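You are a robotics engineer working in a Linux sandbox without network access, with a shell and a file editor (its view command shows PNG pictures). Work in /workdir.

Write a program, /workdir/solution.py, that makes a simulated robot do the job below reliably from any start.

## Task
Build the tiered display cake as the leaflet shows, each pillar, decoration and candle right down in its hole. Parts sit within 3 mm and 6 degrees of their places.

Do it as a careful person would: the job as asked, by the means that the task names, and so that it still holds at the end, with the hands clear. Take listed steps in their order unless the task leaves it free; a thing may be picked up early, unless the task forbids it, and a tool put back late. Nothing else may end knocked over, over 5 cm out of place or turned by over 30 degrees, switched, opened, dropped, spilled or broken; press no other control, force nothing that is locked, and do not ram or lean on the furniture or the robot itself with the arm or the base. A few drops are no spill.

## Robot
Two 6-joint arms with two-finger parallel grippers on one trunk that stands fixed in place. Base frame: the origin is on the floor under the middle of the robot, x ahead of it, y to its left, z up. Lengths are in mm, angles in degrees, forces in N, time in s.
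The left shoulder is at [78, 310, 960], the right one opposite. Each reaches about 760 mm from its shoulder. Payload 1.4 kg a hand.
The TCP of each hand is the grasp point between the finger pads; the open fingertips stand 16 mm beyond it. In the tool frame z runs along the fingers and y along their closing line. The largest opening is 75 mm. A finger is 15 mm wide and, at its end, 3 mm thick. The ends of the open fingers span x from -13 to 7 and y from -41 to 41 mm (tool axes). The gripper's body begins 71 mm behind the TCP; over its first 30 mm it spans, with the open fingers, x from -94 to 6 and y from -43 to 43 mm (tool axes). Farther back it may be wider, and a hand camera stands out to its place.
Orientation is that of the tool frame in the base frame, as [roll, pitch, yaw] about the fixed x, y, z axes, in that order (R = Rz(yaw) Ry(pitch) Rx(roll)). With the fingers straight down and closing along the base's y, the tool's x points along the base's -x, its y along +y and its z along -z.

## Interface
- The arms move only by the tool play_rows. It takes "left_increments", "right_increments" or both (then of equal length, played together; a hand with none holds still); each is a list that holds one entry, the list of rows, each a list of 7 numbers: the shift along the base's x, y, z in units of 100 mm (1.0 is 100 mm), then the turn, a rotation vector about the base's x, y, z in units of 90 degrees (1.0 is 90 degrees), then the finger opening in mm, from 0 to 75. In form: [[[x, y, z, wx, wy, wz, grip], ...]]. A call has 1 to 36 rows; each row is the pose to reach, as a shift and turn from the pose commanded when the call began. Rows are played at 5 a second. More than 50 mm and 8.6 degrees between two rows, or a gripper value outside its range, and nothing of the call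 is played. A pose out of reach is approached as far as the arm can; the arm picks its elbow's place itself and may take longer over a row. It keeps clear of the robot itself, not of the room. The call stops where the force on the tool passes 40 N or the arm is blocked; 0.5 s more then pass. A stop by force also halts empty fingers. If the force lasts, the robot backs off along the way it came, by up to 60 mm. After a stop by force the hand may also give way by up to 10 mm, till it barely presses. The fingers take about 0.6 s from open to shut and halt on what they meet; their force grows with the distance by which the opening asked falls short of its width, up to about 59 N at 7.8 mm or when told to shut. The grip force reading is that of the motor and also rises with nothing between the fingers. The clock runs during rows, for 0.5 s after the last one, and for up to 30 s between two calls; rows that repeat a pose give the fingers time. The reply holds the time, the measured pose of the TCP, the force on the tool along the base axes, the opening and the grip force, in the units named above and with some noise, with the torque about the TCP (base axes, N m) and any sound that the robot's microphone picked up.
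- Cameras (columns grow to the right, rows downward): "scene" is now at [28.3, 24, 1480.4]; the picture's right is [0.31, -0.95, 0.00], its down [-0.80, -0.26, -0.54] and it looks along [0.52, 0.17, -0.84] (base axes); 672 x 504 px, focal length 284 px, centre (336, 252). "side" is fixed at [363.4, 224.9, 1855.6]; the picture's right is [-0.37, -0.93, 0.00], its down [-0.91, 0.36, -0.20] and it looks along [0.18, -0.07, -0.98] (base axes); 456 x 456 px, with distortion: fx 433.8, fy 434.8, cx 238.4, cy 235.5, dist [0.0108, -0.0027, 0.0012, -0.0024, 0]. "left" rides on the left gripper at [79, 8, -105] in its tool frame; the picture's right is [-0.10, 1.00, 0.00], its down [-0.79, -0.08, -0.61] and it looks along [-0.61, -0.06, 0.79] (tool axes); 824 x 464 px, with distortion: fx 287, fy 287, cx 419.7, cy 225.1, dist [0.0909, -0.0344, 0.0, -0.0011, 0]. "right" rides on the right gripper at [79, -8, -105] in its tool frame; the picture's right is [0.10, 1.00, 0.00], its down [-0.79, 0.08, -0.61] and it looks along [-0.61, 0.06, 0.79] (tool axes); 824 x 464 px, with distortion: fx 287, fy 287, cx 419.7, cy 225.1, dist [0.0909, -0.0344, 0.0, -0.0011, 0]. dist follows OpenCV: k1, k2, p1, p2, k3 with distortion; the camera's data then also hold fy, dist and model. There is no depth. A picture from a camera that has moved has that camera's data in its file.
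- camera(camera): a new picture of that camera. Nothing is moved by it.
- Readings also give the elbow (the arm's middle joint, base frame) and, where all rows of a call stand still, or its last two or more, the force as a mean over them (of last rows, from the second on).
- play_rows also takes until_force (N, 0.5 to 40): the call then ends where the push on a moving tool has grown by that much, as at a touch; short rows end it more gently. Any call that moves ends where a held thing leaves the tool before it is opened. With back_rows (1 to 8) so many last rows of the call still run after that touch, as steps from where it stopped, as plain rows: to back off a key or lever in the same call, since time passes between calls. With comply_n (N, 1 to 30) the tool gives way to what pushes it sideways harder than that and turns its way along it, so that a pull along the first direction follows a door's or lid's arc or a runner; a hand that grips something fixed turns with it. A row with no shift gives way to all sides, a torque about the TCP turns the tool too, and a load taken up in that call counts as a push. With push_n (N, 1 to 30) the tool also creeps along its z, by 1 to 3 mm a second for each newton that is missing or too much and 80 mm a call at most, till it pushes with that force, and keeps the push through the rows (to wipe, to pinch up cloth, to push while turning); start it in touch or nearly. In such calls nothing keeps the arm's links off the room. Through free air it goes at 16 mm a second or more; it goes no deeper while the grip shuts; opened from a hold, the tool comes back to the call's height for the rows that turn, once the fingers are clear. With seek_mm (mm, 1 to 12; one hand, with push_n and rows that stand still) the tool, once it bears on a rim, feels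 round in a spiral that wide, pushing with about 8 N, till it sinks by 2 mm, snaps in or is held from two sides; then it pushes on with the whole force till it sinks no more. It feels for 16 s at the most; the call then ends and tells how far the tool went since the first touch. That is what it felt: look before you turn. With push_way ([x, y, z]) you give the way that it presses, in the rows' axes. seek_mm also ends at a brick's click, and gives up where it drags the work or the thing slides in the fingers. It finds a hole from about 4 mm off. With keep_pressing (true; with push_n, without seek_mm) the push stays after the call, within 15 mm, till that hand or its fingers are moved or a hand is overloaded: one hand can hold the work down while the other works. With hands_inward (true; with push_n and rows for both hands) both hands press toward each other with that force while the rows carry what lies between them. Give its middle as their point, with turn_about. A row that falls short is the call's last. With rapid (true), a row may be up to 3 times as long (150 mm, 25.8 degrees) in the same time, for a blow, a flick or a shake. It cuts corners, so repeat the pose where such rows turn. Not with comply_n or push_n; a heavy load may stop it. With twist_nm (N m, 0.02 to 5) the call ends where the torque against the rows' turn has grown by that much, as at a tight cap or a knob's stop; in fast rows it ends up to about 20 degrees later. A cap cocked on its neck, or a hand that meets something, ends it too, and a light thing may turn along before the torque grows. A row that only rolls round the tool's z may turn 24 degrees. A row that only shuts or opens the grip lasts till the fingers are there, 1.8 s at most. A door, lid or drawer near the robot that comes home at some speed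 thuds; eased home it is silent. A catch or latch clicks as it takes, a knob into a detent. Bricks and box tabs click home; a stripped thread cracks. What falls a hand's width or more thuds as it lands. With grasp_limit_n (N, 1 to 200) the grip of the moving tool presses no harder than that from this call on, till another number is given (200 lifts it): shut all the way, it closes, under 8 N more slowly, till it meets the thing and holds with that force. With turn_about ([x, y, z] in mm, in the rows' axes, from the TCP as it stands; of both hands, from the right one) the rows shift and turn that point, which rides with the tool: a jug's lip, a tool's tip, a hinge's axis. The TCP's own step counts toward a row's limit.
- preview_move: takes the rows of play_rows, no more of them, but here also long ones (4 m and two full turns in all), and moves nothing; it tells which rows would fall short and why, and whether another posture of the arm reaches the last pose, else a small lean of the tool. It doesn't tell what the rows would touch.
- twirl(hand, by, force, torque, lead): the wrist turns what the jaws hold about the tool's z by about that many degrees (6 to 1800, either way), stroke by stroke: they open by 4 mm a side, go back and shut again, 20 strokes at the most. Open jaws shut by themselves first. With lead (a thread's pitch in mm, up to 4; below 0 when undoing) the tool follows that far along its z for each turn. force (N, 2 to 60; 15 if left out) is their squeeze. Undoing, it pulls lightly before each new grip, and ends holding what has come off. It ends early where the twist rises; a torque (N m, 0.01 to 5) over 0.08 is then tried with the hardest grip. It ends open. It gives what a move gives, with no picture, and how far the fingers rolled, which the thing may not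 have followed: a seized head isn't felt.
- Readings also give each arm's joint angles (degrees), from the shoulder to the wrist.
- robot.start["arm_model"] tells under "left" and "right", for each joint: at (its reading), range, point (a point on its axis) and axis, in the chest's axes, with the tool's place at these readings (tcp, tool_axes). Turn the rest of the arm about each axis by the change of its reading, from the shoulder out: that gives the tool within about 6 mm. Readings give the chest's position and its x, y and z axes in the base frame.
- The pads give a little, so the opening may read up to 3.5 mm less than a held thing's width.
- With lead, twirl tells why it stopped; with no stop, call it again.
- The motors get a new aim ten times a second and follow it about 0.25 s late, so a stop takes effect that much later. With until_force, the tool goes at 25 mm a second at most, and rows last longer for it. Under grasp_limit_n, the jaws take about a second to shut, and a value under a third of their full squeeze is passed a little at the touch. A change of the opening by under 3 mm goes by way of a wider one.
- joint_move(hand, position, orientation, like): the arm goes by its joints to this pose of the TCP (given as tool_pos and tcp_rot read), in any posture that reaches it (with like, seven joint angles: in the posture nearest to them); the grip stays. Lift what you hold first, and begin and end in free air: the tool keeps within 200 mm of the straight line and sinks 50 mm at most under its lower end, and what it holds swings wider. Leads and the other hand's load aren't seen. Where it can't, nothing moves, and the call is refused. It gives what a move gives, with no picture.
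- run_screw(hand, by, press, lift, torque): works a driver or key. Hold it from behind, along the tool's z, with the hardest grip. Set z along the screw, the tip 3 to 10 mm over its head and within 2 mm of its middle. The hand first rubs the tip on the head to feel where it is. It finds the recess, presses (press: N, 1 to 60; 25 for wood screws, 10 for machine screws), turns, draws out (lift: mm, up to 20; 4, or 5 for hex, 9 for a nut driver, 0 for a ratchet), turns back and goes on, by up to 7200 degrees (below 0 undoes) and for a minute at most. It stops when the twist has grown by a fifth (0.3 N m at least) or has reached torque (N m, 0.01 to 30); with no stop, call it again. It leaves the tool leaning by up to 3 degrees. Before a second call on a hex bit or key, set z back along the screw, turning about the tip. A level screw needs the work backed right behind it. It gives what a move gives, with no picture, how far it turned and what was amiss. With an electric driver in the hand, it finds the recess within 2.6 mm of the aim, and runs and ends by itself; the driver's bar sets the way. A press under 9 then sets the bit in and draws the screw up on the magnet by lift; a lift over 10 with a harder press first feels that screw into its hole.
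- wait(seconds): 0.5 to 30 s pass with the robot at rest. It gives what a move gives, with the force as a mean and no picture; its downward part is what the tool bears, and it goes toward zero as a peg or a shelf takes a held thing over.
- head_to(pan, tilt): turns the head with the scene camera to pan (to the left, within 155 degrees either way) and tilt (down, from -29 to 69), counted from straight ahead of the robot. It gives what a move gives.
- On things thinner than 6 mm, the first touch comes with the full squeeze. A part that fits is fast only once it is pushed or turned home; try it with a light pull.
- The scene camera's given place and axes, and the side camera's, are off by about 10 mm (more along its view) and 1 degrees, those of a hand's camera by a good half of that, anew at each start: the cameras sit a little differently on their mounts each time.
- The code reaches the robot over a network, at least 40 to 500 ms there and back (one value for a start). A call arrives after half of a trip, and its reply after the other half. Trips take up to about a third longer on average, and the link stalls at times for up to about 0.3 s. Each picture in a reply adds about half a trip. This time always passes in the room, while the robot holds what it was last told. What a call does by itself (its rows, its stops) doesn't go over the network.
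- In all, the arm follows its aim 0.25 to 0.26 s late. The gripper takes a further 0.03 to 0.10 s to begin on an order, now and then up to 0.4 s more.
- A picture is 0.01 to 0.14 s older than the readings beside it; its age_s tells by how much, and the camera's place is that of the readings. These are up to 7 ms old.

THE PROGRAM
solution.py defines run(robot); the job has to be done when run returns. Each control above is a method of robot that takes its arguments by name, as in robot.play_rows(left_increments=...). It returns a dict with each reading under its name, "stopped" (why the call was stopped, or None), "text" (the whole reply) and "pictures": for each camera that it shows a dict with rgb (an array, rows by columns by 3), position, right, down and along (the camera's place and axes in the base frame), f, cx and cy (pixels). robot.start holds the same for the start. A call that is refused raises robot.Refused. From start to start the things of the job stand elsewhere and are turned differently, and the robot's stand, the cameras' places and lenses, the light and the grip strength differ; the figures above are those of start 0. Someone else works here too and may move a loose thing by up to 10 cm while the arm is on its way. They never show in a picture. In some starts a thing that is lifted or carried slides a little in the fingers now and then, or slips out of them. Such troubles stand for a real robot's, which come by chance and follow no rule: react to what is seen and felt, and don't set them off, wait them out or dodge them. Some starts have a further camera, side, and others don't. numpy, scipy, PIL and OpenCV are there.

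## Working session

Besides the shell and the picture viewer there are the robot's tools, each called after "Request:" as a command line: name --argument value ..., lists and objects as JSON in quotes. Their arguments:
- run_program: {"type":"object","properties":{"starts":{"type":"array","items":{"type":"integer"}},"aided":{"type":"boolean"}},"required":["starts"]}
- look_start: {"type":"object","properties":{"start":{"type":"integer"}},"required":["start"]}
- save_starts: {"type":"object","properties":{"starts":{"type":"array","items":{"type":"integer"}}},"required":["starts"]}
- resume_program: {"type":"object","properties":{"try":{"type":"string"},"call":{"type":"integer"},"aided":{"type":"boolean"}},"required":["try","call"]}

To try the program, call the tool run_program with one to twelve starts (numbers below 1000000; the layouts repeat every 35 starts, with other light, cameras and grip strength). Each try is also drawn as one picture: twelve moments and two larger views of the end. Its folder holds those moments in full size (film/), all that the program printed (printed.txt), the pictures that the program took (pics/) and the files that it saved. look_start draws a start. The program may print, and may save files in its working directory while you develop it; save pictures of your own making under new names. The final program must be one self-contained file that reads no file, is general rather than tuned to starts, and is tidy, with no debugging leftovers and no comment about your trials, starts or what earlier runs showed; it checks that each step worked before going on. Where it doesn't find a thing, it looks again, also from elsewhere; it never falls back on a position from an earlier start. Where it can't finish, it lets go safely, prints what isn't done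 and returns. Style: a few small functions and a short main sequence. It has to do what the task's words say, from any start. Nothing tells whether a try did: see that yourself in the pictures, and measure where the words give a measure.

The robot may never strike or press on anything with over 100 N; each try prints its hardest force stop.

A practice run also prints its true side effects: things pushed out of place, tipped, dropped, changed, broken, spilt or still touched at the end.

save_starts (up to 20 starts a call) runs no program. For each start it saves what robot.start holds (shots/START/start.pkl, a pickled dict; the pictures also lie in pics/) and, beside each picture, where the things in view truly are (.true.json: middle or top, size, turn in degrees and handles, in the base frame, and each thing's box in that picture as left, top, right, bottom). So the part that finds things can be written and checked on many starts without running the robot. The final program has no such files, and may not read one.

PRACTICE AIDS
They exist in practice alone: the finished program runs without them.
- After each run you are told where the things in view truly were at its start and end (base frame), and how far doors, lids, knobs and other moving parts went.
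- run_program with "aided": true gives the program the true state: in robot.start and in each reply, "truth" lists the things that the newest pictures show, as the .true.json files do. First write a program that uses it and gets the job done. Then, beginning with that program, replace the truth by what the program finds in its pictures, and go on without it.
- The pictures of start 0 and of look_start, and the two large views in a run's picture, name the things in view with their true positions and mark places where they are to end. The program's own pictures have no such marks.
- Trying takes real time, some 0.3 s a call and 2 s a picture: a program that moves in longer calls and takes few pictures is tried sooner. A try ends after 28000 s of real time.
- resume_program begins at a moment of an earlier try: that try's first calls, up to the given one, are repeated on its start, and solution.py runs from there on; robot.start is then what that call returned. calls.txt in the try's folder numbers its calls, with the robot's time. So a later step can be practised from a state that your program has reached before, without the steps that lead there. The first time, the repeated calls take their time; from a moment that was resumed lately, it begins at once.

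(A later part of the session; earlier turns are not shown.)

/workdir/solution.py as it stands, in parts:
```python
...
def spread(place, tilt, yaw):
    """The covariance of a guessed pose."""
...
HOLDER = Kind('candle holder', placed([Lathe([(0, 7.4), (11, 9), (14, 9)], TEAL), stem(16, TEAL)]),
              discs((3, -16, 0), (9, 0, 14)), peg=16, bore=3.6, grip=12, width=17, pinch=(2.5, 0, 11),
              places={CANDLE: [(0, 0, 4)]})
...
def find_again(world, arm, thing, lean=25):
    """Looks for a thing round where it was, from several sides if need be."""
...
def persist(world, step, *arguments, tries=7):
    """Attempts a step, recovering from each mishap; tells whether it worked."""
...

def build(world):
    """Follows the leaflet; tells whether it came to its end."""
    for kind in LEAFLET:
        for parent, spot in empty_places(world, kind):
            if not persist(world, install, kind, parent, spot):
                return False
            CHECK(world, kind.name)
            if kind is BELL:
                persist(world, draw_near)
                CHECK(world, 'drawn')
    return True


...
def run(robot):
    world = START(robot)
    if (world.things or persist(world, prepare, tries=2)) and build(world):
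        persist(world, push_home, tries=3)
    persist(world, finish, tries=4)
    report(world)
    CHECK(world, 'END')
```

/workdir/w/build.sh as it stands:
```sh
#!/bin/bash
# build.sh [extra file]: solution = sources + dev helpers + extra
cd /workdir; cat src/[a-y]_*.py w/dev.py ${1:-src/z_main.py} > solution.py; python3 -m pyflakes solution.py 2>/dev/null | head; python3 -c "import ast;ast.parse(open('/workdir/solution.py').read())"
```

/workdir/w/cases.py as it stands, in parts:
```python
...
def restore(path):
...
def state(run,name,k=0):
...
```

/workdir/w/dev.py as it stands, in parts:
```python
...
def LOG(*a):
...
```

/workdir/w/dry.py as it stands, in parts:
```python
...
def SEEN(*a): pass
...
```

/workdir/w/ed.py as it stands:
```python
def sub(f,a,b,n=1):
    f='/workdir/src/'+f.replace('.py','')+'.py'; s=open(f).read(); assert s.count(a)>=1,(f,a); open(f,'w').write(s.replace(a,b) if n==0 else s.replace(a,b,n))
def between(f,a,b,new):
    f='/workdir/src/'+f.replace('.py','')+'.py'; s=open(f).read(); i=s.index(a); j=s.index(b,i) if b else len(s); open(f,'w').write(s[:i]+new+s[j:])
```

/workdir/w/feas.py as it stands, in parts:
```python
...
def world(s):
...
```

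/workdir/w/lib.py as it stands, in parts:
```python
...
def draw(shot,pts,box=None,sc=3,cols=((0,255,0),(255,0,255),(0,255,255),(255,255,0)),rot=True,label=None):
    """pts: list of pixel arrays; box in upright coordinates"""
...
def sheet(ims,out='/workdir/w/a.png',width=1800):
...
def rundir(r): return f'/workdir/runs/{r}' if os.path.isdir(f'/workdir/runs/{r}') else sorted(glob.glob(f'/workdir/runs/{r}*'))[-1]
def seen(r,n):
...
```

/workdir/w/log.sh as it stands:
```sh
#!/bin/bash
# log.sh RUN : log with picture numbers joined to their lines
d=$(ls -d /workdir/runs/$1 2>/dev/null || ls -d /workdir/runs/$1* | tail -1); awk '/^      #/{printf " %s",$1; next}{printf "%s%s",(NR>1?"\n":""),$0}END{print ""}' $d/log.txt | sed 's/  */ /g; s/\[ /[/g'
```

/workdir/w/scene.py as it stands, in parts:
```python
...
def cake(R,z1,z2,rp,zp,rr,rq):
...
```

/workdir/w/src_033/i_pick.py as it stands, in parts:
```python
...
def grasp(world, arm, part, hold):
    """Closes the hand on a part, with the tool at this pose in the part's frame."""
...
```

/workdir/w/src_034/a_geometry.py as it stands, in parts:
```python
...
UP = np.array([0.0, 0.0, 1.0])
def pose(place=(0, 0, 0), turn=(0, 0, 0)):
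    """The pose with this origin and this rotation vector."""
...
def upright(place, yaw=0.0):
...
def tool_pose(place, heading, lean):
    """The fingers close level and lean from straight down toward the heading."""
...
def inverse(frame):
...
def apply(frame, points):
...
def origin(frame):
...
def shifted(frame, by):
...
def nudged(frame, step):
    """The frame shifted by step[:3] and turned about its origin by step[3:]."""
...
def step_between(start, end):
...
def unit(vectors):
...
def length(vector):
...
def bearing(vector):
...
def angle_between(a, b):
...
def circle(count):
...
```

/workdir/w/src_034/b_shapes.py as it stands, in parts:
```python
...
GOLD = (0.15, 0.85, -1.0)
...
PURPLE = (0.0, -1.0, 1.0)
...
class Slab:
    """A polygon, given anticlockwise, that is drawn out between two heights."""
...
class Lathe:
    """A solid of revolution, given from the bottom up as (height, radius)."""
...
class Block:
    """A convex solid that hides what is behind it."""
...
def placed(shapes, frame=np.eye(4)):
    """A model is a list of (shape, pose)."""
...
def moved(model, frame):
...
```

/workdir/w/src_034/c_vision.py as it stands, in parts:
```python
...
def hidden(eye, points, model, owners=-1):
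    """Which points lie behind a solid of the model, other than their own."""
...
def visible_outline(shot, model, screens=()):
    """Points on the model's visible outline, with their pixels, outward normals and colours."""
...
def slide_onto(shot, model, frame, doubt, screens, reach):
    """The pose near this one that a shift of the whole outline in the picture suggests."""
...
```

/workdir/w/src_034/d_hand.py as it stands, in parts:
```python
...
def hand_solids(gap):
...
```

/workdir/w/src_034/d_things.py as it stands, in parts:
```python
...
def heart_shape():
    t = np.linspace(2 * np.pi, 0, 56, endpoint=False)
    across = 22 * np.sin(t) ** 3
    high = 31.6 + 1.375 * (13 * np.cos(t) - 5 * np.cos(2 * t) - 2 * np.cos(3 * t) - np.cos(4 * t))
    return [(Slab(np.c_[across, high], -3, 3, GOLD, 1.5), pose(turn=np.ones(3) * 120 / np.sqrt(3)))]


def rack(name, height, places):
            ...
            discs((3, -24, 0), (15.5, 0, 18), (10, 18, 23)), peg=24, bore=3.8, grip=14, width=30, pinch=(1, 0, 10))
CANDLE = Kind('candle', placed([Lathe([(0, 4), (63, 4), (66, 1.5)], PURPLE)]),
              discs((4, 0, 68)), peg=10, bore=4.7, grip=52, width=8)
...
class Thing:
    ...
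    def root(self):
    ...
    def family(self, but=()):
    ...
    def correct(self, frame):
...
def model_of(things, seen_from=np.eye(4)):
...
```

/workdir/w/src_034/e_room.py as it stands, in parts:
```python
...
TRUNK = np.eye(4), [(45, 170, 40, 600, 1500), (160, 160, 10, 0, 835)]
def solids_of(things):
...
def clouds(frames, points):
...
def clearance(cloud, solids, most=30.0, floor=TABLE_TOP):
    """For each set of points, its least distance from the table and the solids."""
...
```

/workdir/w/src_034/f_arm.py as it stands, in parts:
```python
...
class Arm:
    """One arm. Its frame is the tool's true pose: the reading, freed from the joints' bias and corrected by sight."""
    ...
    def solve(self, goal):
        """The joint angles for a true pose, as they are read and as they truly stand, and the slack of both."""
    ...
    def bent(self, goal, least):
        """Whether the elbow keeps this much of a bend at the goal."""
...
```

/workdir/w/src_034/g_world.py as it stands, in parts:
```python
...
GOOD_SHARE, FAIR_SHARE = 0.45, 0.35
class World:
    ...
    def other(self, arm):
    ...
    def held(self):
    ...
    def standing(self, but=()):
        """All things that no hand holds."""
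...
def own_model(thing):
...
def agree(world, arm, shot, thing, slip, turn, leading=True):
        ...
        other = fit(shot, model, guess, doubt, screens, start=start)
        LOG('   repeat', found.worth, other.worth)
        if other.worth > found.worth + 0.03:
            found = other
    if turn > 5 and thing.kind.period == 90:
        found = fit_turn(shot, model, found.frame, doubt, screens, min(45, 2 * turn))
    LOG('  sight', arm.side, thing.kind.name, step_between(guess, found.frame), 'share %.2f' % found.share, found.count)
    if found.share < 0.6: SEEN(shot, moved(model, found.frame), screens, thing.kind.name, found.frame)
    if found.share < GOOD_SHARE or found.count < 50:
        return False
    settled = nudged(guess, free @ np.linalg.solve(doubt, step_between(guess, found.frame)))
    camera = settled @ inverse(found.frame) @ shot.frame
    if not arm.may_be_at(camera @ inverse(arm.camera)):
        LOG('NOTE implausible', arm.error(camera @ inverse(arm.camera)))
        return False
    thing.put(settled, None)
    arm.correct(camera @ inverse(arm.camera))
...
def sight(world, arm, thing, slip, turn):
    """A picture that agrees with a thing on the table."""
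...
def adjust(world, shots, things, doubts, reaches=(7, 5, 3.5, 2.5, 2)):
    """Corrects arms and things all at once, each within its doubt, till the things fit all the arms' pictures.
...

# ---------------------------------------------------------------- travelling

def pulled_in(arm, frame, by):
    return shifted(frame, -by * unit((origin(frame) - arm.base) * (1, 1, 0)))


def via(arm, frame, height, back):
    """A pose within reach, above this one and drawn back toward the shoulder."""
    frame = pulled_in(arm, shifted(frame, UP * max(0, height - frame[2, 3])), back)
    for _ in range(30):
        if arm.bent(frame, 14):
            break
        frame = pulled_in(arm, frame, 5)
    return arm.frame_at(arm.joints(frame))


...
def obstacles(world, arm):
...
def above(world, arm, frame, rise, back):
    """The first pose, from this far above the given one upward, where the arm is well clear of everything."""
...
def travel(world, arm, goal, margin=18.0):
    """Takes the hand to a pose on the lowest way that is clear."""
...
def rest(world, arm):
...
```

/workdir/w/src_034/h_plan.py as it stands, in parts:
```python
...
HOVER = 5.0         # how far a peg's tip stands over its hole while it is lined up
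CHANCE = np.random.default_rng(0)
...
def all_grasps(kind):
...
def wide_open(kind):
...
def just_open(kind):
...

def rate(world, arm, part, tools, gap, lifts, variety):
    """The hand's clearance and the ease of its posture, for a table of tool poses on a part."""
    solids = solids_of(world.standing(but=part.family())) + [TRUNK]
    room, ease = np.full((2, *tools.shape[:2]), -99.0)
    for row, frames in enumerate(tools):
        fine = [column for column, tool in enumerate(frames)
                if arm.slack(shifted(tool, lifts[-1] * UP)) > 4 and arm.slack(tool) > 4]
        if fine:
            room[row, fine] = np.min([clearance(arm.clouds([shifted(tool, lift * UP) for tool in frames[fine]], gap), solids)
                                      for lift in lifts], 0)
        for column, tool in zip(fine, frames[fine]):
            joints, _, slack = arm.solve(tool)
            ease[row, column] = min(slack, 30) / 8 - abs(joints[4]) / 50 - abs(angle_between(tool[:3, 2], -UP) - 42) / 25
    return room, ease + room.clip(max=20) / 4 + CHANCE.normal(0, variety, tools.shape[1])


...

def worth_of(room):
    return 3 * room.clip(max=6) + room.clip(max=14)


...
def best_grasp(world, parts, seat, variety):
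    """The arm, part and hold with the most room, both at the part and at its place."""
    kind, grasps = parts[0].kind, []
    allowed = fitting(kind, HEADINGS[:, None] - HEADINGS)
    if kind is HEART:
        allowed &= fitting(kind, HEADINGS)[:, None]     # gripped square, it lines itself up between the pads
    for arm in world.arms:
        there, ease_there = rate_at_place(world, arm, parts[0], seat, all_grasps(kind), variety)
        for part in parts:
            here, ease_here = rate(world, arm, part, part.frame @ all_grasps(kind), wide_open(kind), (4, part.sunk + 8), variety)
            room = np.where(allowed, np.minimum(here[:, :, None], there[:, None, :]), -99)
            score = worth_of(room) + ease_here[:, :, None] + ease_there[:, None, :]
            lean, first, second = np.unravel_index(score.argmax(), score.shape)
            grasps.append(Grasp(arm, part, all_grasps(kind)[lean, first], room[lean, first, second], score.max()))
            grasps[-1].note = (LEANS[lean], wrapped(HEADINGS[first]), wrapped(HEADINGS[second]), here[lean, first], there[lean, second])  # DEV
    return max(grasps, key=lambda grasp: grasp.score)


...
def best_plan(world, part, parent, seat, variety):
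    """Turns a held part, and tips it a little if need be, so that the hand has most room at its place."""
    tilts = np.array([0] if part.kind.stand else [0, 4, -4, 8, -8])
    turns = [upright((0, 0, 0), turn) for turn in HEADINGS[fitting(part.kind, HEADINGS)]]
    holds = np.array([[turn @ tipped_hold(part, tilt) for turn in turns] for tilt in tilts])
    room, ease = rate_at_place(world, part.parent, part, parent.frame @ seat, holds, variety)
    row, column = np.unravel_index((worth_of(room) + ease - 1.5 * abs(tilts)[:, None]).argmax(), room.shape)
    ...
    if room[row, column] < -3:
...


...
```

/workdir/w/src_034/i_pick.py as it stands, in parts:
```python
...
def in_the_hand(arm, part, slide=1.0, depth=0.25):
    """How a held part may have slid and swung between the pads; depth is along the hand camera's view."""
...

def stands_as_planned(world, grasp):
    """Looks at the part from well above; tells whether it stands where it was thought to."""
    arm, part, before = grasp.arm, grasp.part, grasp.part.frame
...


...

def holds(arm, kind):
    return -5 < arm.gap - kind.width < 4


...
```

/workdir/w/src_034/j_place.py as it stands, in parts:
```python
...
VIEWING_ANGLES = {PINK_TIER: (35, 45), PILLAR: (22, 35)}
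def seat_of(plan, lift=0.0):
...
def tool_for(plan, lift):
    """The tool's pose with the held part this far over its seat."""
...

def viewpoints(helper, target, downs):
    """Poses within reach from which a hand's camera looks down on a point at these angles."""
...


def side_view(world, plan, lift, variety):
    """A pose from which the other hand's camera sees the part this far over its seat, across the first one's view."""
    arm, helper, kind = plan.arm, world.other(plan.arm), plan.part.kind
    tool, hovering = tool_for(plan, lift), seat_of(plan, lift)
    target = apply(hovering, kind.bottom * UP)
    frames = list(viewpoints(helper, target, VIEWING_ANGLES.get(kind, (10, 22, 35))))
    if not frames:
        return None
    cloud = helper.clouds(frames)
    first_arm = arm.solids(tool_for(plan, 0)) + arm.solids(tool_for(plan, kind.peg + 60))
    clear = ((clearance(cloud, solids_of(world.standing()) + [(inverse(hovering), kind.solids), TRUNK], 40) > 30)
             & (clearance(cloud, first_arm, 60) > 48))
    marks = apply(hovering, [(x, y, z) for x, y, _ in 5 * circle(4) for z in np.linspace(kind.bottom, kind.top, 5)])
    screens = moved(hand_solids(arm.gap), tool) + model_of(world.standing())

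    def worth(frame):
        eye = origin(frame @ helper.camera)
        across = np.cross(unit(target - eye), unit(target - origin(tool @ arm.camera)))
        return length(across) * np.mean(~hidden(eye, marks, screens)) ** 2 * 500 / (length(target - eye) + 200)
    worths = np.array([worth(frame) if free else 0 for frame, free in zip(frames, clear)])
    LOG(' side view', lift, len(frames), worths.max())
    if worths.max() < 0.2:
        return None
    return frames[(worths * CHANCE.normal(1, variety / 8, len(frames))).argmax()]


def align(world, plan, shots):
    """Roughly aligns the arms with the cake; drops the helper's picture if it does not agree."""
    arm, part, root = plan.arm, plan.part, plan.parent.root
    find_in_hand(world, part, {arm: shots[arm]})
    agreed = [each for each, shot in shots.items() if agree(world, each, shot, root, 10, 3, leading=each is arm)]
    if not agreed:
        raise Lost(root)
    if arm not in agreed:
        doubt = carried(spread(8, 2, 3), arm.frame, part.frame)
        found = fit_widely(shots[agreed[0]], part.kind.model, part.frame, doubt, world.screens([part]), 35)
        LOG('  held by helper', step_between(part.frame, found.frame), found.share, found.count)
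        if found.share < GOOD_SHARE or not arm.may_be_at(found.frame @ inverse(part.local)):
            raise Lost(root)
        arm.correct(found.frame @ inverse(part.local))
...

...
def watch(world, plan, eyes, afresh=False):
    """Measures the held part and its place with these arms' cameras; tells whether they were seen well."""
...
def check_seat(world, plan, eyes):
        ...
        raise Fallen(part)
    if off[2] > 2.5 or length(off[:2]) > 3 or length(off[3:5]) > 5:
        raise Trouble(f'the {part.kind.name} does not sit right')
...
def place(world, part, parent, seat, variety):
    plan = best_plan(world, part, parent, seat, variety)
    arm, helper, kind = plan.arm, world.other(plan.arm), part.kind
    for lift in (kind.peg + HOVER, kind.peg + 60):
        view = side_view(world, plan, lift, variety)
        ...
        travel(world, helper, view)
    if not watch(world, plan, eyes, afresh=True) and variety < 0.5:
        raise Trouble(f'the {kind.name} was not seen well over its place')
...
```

```bash
cd /workdir; w/log.sh 033_start61 | awk '/^PLAN heart/{c++} c>=1' | grep -v "repeat" | cut -c1-200 | head -70; cat runs/033_start61/printed.txt | tail -20
```

```text
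PLAN heart left [50.0 -15.0 -15.0 14.1 15.1] [468.9 -67.7 766.0]
 travel right [230.0 -530.0 1050.0] rise 0 0 spare 3.0 [30.0 -14.1] 35
 travel left [411.5 -18.4 916.7] rise 0 60 spare 5.5 [9.5 30.0] 16
 sight left low rack [28.2 22.6 5.8 -0.7 -1.0 0.1] share 0.85 403
PLAN heart right [60.0 15.0 15.0 15.2 21.2] [494.2 -43.4 766.0]
 travel left [230.0 530.0 1050.0] rise 60 60 spare 7.4 [30.0 30.0] 28
 travel right [427.6 -80.1 915.6] rise 0 0 spare 3.0 [-15.4 -2.6] 24
 sight right low rack [34.4 7.2 6.0 -1.3 0.9 -2.3] share 0.79 190
 travel right [528.3 -34.1 848.6] rise 0 0 spare 3.0 [-2.8 18.2] 8
 sight right low rack [20.5 -25.8 -2.9 0.4 0.5 0.1] share 0.82 209
 moved right [-0.3 0.2 -0.1 -0.0 -0.1 -0.1]
 moved heart [-0.1 0.1 -0.1 0.1 -0.1 0.0]
 adjust r/low rack 0.84(101) r/heart 0.79(108) #423
 sight right low rack [-7.6 -5.9 -1.2 0.5 0.1 -0.2] share 0.80 276
 moved right [0.0 0.5 0.1 0.0 0.1 -0.0]
 moved heart [0.0 0.1 0.1 -0.6 0.0 -0.0]
 adjust r/low rack 0.86(168) r/heart 0.75(108) #424
 settle [-0.5 -0.7 -3.2 0.1 0.1 -0.1]
 settle [-0.9 1.0 0.7 0.0 -0.0 0.2]
 settle [-0.3 0.3 0.9 -0.1 0.1 0.1]
 grasp miss [-0.3 0.3 0.9 -0.1 0.1 0.1]
 gripped heart 43.90 [0.8 0.3 0.3 0.2 -0.1 -0.1] 15.40
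 lifted 43.90 [-0.2 0.2 0.6 -0.2 0.1 0.1] [1.9 0.0 -2.9]
 in hand [-0.5 0.6 -0.2 0.3 0.7 0.0] [(0.66, 155), (0.66, 155)]
 side view 25.00 105 0.77
 travel right [484.3 103.1 1073.7] rise 270 0 spare 7.0 [15.4 25.0] 27
 travel left [429.9 250.3 1056.5] rise 0 0 spare 12.0 [30.0 30.0] 24
 in hand [-0.0 0.2 -0.1 0.1 -0.2 0.0] [(0.62, 154), (0.62, 154)]
 sight right large tier [-16.3 -14.2 -1.5 -0.4 1.6 -1.0] share 0.30 152 #425
 sight left large tier [35.2 -8.7 0.0 -2.7 1.1 0.3] share 0.80 698
 held by helper [17.8 24.1 -17.2 1.0 -0.9 -0.1] 0.21 126
 moved right [0.4 -0.2 -0.3 -0.1 -0.1 -0.0]
 moved left [-0.1 0.0 0.4 0.0 0.1 0.0]
 moved heart [0.0 0.1 0.0 0.5 -0.3 0.0]
 moved small tier [0.1 0.0 0.2 -0.0 0.0 0.0]
 adjust r/large tier 0.13(183) r/small tier 0.02(65) r/heart 0.66(154) l/large tier 0.86(524) l/small tier 0.62(170) l/heart 0.25(117) #426 #427
POOR
 in hand [0.1 0.1 0.0 0.2 -0.1 0.0] [(0.66, 154), (0.66, 154)]
 sight right large tier [-6.7 -0.8 -0.6 -0.1 0.4 -0.3] share 0.14 237 #428
 sight left large tier [0.3 -0.3 -0.1 -0.0 -0.1 -0.0] share 0.80 688
 held by helper [-2.2 1.8 -8.8 0.0 0.1 0.1] 0.33 119
 moved right [0.6 0.1 -0.4 -0.0 -0.1 0.0]
 moved left [0.0 0.3 0.3 -0.0 0.1 -0.0]
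 moved heart [-0.2 -0.4 0.1 0.4 -0.2 0.0]
 moved small tier [-0.1 -0.0 0.1 -0.0 0.0 0.0]
 adjust r/large tier 0.00(211) r/small tier 0.07(75) r/heart 0.70(148) l/large tier 0.87(522) l/small tier 0.63(168) l/heart 0.38(104) #429 #430
POOR
 tip [15.8 26.8 18.2] tilt [2.4 -1.7 0.3]
 settle [0.2 -0.5 1.5 -0.1 0.2 0.0]
 moved right [0.1 0.0 0.1 0.0 -0.0 -0.0]
 moved left [-0.1 -0.3 -0.0 -0.2 0.2 -0.1]
 moved heart [-0.4 -0.9 0.2 0.2 -0.2 0.1]
 moved small tier [-0.1 -0.1 0.1 -0.0 0.0 0.0]
 adjust r/large tier 0.00(251) r/small tier 0.01(79) r/heart 0.68(152) l/large tier 0.82(531) l/small tier 0.58(168) l/heart 0.00(127) #431 #432
POOR
 in hand [0.0 0.1 -0.1 0.2 -0.1 0.1] [(0.66, 152), (0.66, 152)]
 sight right large tier [48.0 -26.4 -18.4 -1.0 -1.4 -1.4] share 0.38 190 #433
 sight left large tier [-0.2 0.5 0.0 0.1 -0.0 -0.0] share 0.76 698
 held by helper [18.3 24.6 -8.2 1.3 -1.0 -0.1] 0.27 137
 moved right [0.0 0.3 -0.1 0.0 0.0 -0.0]
 moved left [0.1 0.2 -0.0 -0.1 0.0 -0.0]
 moved heart [0.1 0.1 0.1 0.5 -0.3 0.0]
 moved small tier [0.0 -0.0 0.1 -0.0 0.0 0.0]
 adjust r/large tier 0.00(206) r/small tier 0.12(75) r/heart 0.68(148) l/large tier 0.81(519) l/small tier 0.58(168) l/heart 0.35(109) #434 #435
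POOR
 tip [18.6 24.4 18.4] tilt [2.1 -1.3 0.1]
 settle [-0.4 0.4 2.7 0.4 -0.1 0.1]
 settle [0.0 0.7 -5.0 -0.3 0.2 -0.0]
 settle [0.0 -1.4 4.1 0.1 -0.1 -0.0]
 moved right [0.5 -0.1 0.5 -0.0 -0.1 -0.0]
Not done: the low rack is not where it was
Not on the cake: 1 x heart
```

```bash
cd /workdir/w; cat > t.py <<'E'
from ed import *
# shapes: the heart hides what is behind it; the candle's ends count for more
sub('d_things',"""    return [(Slab(np.c_[across, high], -3, 3, GOLD, 1.5), pose(turn=np.ones(3) * 120 / np.sqrt(3)))]""",
"""    core = Block([(x, side * y, z) for x in (-0.5, 0.5) for side in (-1, 1) for y, z in ((0, 14), (20, 35), (13, 45))])
    return [(Slab(np.c_[across, high], -3, 3, GOLD, 1.5), pose(turn=np.ones(3) * 120 / np.sqrt(3))), *placed([core])]""")
sub('d_things',"""placed([Lathe([(0, 4), (63, 4), (66, 1.5)], PURPLE)]),""",
"""placed([Lathe([(0, 4), (63, 4), (66, 1.5)], PURPLE), Lathe([(0, 4), (0.3, 4)], PURPLE, 0.6)]),""")
# sighting
sub('g_world',"if found.share < GOOD_SHARE or found.count < 50:","if found.worth < GOOD_SHARE or found.count < 35:")
sub('g_world',"""    frame = pulled_in(arm, shifted(frame, UP * max(0, height - frame[2, 3])), back)
""","""    frame = shifted(frame, UP * max(0, height - frame[2, 3]))
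    if not arm.bent(pulled_in(arm, frame, back), FOLDED):
        frame = pulled_in(arm, frame, back)
""")
sub('g_world',"""def pulled_in(""","""FOLDED = 140        # with a sharper bend of the elbow, the wrist comes near the shoulder


def pulled_in(""")
# viewpoints move to the scene section
between('j_place',"def viewpoints(","def side_view(","")
sub('g_world',"""

# ---------------------------------------------------------------- travelling
""","""

def viewpoints(arm, target, downs):
    \"\"\"Poses within reach from which the hand's camera looks down on a point at these angles.\"\"\"
    for turn, down, far, skew in product(range(-45, 46, 15), downs, (220, 280, 350, 430), (0, -20, 20)):
        heading = bearing(target - arm.base) + turn
        eye = apply(upright(target, heading) @ pose(turn=(0, down, 0)), (-far, 0, 0))
        frame = tool_pose(eye, heading + skew, 72 - down) @ pose(-origin(arm.camera))
        if arm.slack(frame) > 10:
            yield frame


def axis_marks(kind, frame):
    \"\"\"Points round a part's axis, which show how much of it can be seen.\"\"\"
    return apply(frame, [(x, y, z) for x, y, _ in 5 * circle(4) for z in np.linspace(kind.bottom, kind.top, 5)])


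# ---------------------------------------------------------------- travelling
""")
between('i_pick',"def stands_as_planned(","def holds(",'''def overlook(world, grasp):
    """A pose well above a part, in a posture like the grasp's, from which the hand's camera sees it."""
    arm, part, tool = grasp.arm, grasp.part, grasp.part.frame @ grasp.hold
    target, marks = apply(part.frame, part.kind.grip * UP), axis_marks(part.kind, part.frame)
    frames = [above(world, arm, tool, 110, 70), *viewpoints(arm, target, (35, 50))]
    rooms = clearance(arm.clouds(frames), obstacles(world, arm))
    screens = model_of(world.standing(but=part.root.family()))

    def cost(frame, room):
        camera = frame @ arm.camera
        askance = angle_between(camera[:3, 2], target - origin(camera))
        faults = max(0, 25 - room) + max(0, askance - 28) + max(0, target[2] + 90 - frame[2, 3])
        return 10 * faults + 150 * hidden(origin(camera), marks, screens).mean() + length(arm.joints(frame) - arm.joints(tool))
    LOG('  overlook', np.argmin([*map(cost, frames, rooms)]), min(map(cost, frames, rooms)), cost(frames[0], rooms[0]))
    return frames[np.argmin([*map(cost, frames, rooms)])]


def stands_as_planned(world, grasp):
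    """Looks at the part from well above; tells whether it stands where it was thought to."""
    arm, part, before = grasp.arm, grasp.part, grasp.part.frame
    rest(world, world.other(arm))
    travel(world, arm, overlook(world, grasp))
    sight(world, arm, part.root, 11, 6)
    return length(origin(part.frame) - origin(before)) < 12


def find_in_hand(world, part, shots):
    """Finds a held part anew, in case it has slid or swung between the pads."""
    arm, before, stereo, screens = part.parent, part.frame, len(shots) > 1, world.screens([part])
    pinch, closing, axis = apply(arm.frame, part.kind.pinch), arm.frame[:3, 1], before[:3, 2]
    turns = [*np.outer((5, -5), np.cross(closing, axis)), *np.outer((10, -10, 20, -20, 32, -32), closing)]
    starts = [before, slide_onto(shots[arm], part.kind.model, before, in_the_hand(arm, part, 3), screens, 30),
              shifted(before, -7 * axis), *(pose(pinch, turn) @ pose(-pinch) @ before for turn in turns)]
    expected = sum(len(visible_outline(shot, model_of([part]), screens)[0]) for shot in shots.values())
    best, best_frame = FAIR_SHARE, before
    for start in starts:
        part.correct(start)
        doubts = {part: in_the_hand(arm, part, 1.5, 3 if stereo else 0.25)}
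        matches = np.concatenate([*adjust(world, shots, [part], doubts, (10, 7, 5, 3.5, 2.5, 2)).values()])
        share = matches.sum() / max(len(matches), expected, 45) - 0.1 * (start is not before)
        LOG('     try', step_between(before, part.frame), share, len(matches))
        if share > best:
            best, best_frame = share, part.frame
        if best > (0.75 if stereo else 0.62):
            break
    part.correct(best_frame)
    LOG('  in hand', len(shots), step_between(before, part.frame), best)


''')
# the planner likes a hold from which the camera sees the part
between('h_plan',"def rate(","def worth_of(",'''def rate(world, arm, part, tools, gap, lifts, mark, variety):
    """The hand's clearance and ease for a table of tool poses on a part; it counts if its camera sees the mark."""
    others = world.standing(but=part.family())
    solids = solids_of(others) + [TRUNK]
    room, ease = np.full((2, *tools.shape[:2]), -99.0)
    for row, frames in enumerate(tools):
        fine = [column for column, tool in enumerate(frames)
                if arm.slack(shifted(tool, lifts[-1] * UP)) > 4 and arm.slack(tool) > 4]
        if fine:
            room[row, fine] = np.min([clearance(arm.clouds([shifted(tool, lift * UP) for tool in frames[fine]], gap), solids)
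                                      for lift in lifts], 0)
        for column, tool in zip(fine, frames[fine]):
            joints, _, slack = arm.solve(tool)
            ease[row, column] = min(slack, 30) / 8 - abs(joints[4]) / 50 - abs(angle_between(tool[:3, 2], -UP) - 42) / 25
    eyes = (tools @ arm.camera)[..., :3, 3].reshape(-1, 3) + (lifts[-1] - 3) * UP
    in_view = ~hidden(mark, eyes, model_of(others)).reshape(room.shape)
    return room, ease + room.clip(max=20) / 4 + 4 * in_view + CHANCE.normal(0, variety, tools.shape[1])


def rate_at_source(world, arm, part, variety):
    kind, lifts = part.kind, (4, part.sunk + 8)
    mark = apply(part.frame, (kind.grip - 5) * UP)
    return rate(world, arm, part, part.frame @ all_grasps(kind), wide_open(kind), lifts, mark, variety)


def rate_at_place(world, arm, part, seat, holds, variety):
    kind = part.kind
    lifts, mouth = (min(8, kind.peg / 2), kind.peg + HOVER + 3), apply(seat, (kind.bottom + kind.peg + 2) * UP)
    return rate(world, arm, part, seat @ holds, just_open(kind), lifts, mouth, variety)


''')
sub('h_plan',"rate(world, arm, part, part.frame @ all_grasps(kind), wide_open(kind), (4, part.sunk + 8), variety)","rate_at_source(world, arm, part, variety)")
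# side view: the better of two heights
between('j_place',"def side_view(","def align(",'''def side_view(world, plan, lift, variety):
    """The worth and pose of the other hand's best view of the part this far over its seat, across the first one's view."""
    arm, helper, kind = plan.arm, world.other(plan.arm), plan.part.kind
    tool, hovering = tool_for(plan, lift), seat_of(plan, lift)
    target, marks = apply(hovering, kind.bottom * UP), axis_marks(kind, hovering)
    frames = list(viewpoints(helper, target, VIEWING_ANGLES.get(kind, (10, 22, 35))))
    if not frames:
        return 0.0, None
    cloud = helper.clouds(frames)
    first_arm = arm.solids(tool_for(plan, 0)) + arm.solids(tool_for(plan, kind.peg + 60))
    clear = ((clearance(cloud, solids_of(world.standing()) + [(inverse(hovering), kind.solids), TRUNK], 40) > 30)
             & (clearance(cloud, first_arm, 60) > 48))
    screens = moved(hand_solids(arm.gap), tool) + model_of(world.standing())

    def worth(frame):
        eye = origin(frame @ helper.camera)
        across = np.cross(unit(target - eye), unit(target - origin(tool @ arm.camera)))
        return length(across) * np.mean(~hidden(eye, marks, screens)) ** 2 * 500 / (length(target - eye) + 200)
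    worths = np.array([worth(frame) if free else 0 for frame, free in zip(frames, clear)])
    LOG(' side view', lift, len(frames), worths.max())
    return worths.max(), frames[(worths * CHANCE.normal(1, variety / 8, len(frames))).argmax()]


def take_up_stations(world, plan, variety):
    """Brings the part over its place and the other hand to where it sees it; gives the arms that watch."""
    arm, helper, peg = plan.arm, world.other(plan.arm), plan.part.kind.peg
    (worth, view), lift = side_view(world, plan, peg + HOVER, variety), peg + 25
    if worth < 0.2:
        worth_higher, view_higher = side_view(world, plan, peg + 60, variety)
        if worth_higher > 1.5 * worth:
            worth, view, lift = worth_higher, view_higher, peg + 60
    travel(world, arm, via(arm, tool_for(plan, lift), 0, 0))
    if worth < 0.08:
        return [arm]
    travel(world, helper, view)
    return [arm, helper]


''')
between('j_place',"    arm, helper, kind = plan.arm, world.other(plan.arm), part.kind\n    for lift in","    if not watch(world, plan, eyes, afresh=True)",'''    arm, kind, eyes = plan.arm, part.kind, take_up_stations(world, plan, variety)
''')
sub('j_place',"""    if off[2] > 2.5 or length(off[:2]) > 3 or length(off[3:5]) > 5:""",
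"""    if off[2] > 2.5 or length(off[:2]) > 3 or length(off[3:5]) > 3 or abs(off[5]) > 4.5:""")
sub('h_plan',"tilts = np.array([0] if part.kind.stand else [0, 4, -4, 8, -8])","tilts = np.array([0] if part.kind.stand else [0, 4, -4] if part.kind is CANDLE else [0, 4, -4, 8, -8])")
E
python3 t.py; cd ..; w/build.sh; sed -n '/^def place/,$p' src/j_place.py; cat > w/t2.py <<'E'
from cases import *
# candle model in the saved pictures of start 62
W=restore(rundir('034_start62')+'/state0631.pkl'); part=W.held()[0]; arm=part.parent
s=seen('034_start62',220); s2=seen('034_start62',219)
arm.reading=arm.reading; T=s.frame@inverse(arm.camera)
class A: pass
Arm.frame=property(lambda self: T if self is arm else shifted(self.unbiased @ self.twist, self.offset))
part.correct(s.frames[0]); good=nudged(part.frame,np.r_[-1,0,-9,0,0,0]); ims=[]
for st in (part.frame,good):
    part.correct(st); find_in_hand(W,part,{arm:s}); ims.append(draw(s,[visible_outline(s,model_of([part]),W.screens([part]))[1]],None,3))
W=state('034_start62','candle holder',3); rack=W.things[4]; c=min([t for t in rack.children if t.kind is CANDLE],key=lambda t:length(origin(t.frame)-origin(s2.frames[0])))
rack.correct(s2.frames[0]@inverse(c.local)); ims.append(draw(s2,[visible_outline(s2,own_model(rack) and model_of(rack.family()))[1]],None,2))
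sheet(ims)
E
cd w; python3 t2.py
```

```text
def place(world, part, parent, seat, variety):
    plan = best_plan(world, part, parent, seat, variety)
    arm, kind, eyes = plan.arm, part.kind, take_up_stations(world, plan, variety)
    if not watch(world, plan, eyes, afresh=True) and variety < 0.5:
        raise Trouble(f'the {kind.name} was not seen well over its place')
    arm.move(tool_for(plan, kind.peg + HOVER + 5), pace=8)
    if not any(insert(world, plan, eyes) for _ in range(3)):
        raise Trouble(f'the {kind.name} did not go into its place')
    plan.seat = seat
    part.put(seat_of(plan), parent)
    let_go(arm, kind)
    check_seat(world, plan, eyes)


     try [-0.63 -0.1  -1.25 -0.14  0.33  0.01] 0.7078651685393258 89
  in hand 1 [-0.63 -0.1  -1.25 -0.14  0.33  0.01] 0.7078651685393258
     try [ 1.19 -0.08 -0.33 -0.06 -1.4   0.  ] 0.91 100
  in hand 1 [ 1.19 -0.08 -0.33 -0.06 -1.4   0.  ] 0.91
```

View /workdir/w/a.png

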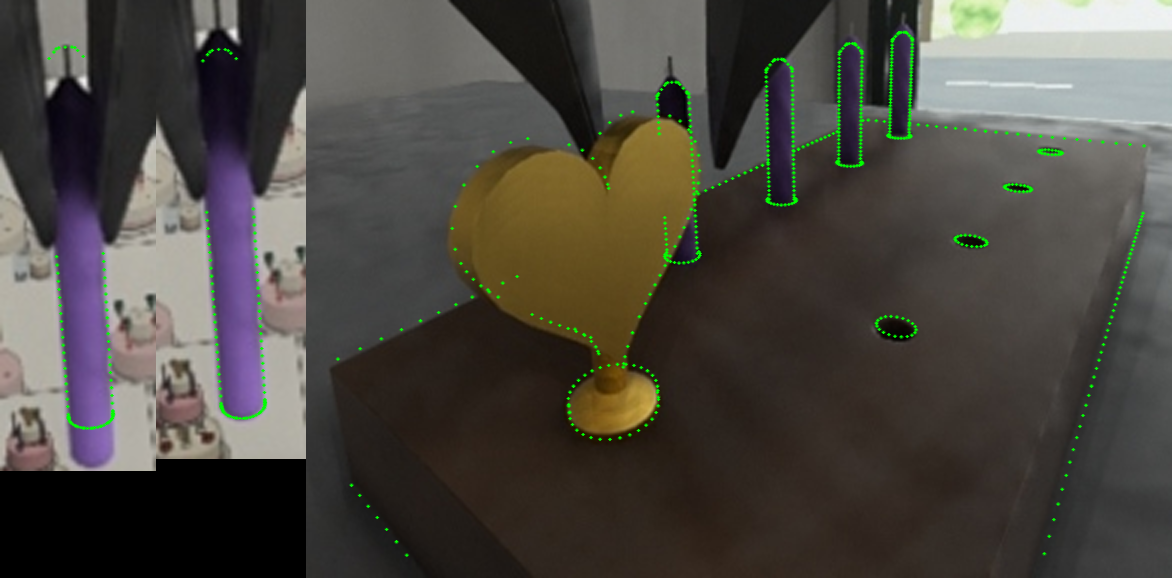

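```bash
cd /workdir/w; cat > t.py <<'E'
from ed import *
between('i_pick',"    turns = [*np.outer((5, -5)","    part.correct(best_frame)",'''    turns = [*np.outer((5, -5), np.cross(closing, axis)), *np.outer((10, -10, 20, -20, 32, -32), closing)]
    slides = [before, slide_onto(shots[arm], part.kind.model, before, in_the_hand(arm, part, 3), screens, 30),
              shifted(before, -7 * axis), shifted(before, 7 * axis)]
    expected = sum(len(visible_outline(shot, model_of([part]), screens)[0]) for shot in shots.values())
    best, best_frame = FAIR_SHARE, before
    for start in slides + [pose(pinch, turn) @ pose(-pinch) @ before for turn in turns]:
        part.correct(start)
        doubts = {part: in_the_hand(arm, part, 1.5, 3 if stereo else 0.25)}
        matches = np.concatenate([*adjust(world, shots, [part], doubts, (10, 7, 5, 3.5, 2.5, 2)).values()])
        share = matches.sum() / max(len(matches), expected, 45) - 0.1 * (start is not before)
        LOG('     try', step_between(before, part.frame), share, len(matches))
        if share > best:
            best, best_frame = share, part.frame
        if best > 0.85 or start is slides[-1] and best > (0.72 if stereo else 0.62):
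            break
''')
sub('z_main',"def build(world):",'''def leaning_candles(world):
    """Looks at the candles from two sides; gives those that lean."""
    seats = {thing: thing.local for thing in world.cake.family() if thing.kind is CANDLE}
    for arm in world.arms:
        rest(world, world.other(arm))
        find_again(world, arm, world.cake)
        shots = {arm: sight(world, arm, world.cake, 3, 1)}
        for candle in seats:
            m = adjust(world, shots, [candle], {candle: spread(1.5, 5, 1)})[arm, candle]
            LOG('   candle', arm.side, m.mean() if len(m) else -1, len(m), step_between(candle.parent.frame @ seats[candle], candle.frame))
        SEEN(shots[arm], model_of(seats), world.screens(seats), 'candles', world.cake.frame @ pose((0, 0, 160)))
    leaning = [candle for candle in seats if angle_between(candle.frame[:3, 2], UP) > 4.5]
    for candle in seats.keys() - leaning:
        candle.local = seats[candle]
    return leaning


def straighten_candles(world, attempt):
    for candle in leaning_candles(world):
        LOG('TROUBLE LEANING', origin(candle.frame), candle.frame[:3, 2])
        persist(world, install, CANDLE, candle.parent, HOLDER.places[CANDLE][0], tries=3)


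def build(world):''')
sub('z_main',"""        persist(world, push_home, tries=3)
""","""        persist(world, push_home, tries=3)
        persist(world, straighten_candles, tries=2)
""")
E
python3 t.py; python3 t2.py; cd ..; w/build.sh; timeout 560 python3 w/dry.py solution.py 7; grep -c . /tmp/dry/log.txt; grep "TROUBLE\|overlook\|   candle" /tmp/dry/log.txt | cut -c1-150
```

```text
     try [-0.63 -0.1  -1.25 -0.14  0.33  0.01] 0.7078651685393258 89
     try [-3.53 -0.21 -6.96 -0.15  2.24 -0.  ] 0.8595959595959596 99
  in hand 1 [-3.53 -0.21 -6.96 -0.15  2.24 -0.  ] 0.8595959595959596
     try [ 1.19 -0.08 -0.33 -0.06 -1.4   0.  ] 0.91 100
  in hand 1 [ 1.19 -0.08 -0.33 -0.06 -1.4   0.  ] 0.91
calls 412 cpu 179
1285
  overlook 3 35.33 37.91
TROUBLE the large tier could not be drawn near
  overlook 120 30.17 42.90
  overlook 0 30.18 30.18
  overlook 0 29.58 29.58
  overlook 0 30.83 30.83
  overlook 129 17.64 28.18
  overlook 149 22.03 27.93
  overlook 147 19.71 28.25
  overlook 44 40.42 41.02
  overlook 10 38.02 39.41
  overlook 22 35.93 46.87
  overlook 58 16.61 30.53
  overlook 68 64.12 182.00
  overlook 34 32.66 33.05
  overlook 0 31.35 31.35
  overlook 52 29.69 31.30
  overlook 65 72.31 187.65
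  overlook 0 32.83 32.83
  overlook 0 29.67 29.67
  overlook 0 29.43 29.43
   candle left 1.00 24 [0.0 0.0 0.0 0.0 0.0 0.0]
   candle left 1.00 87 [0.0 0.0 0.0 0.0 0.0 0.0]
   candle left 1.00 88 [0.0 0.0 0.0 0.0 0.0 0.0]
   candle left 1.00 88 [0.0 0.0 0.0 0.0 0.0 0.0]
   candle right 1.00 43 [0.0 0.0 0.0 0.0 0.0 0.0]
   candle right 1.00 39 [0.0 0.0 0.0 0.0 0.0 0.0]
   candle right 1.00 41 [0.0 0.0 0.0 0.0 0.0 0.0]
   candle right 1.00 87 [0.0 0.0 0.0 0.0 0.0 0.0]
```

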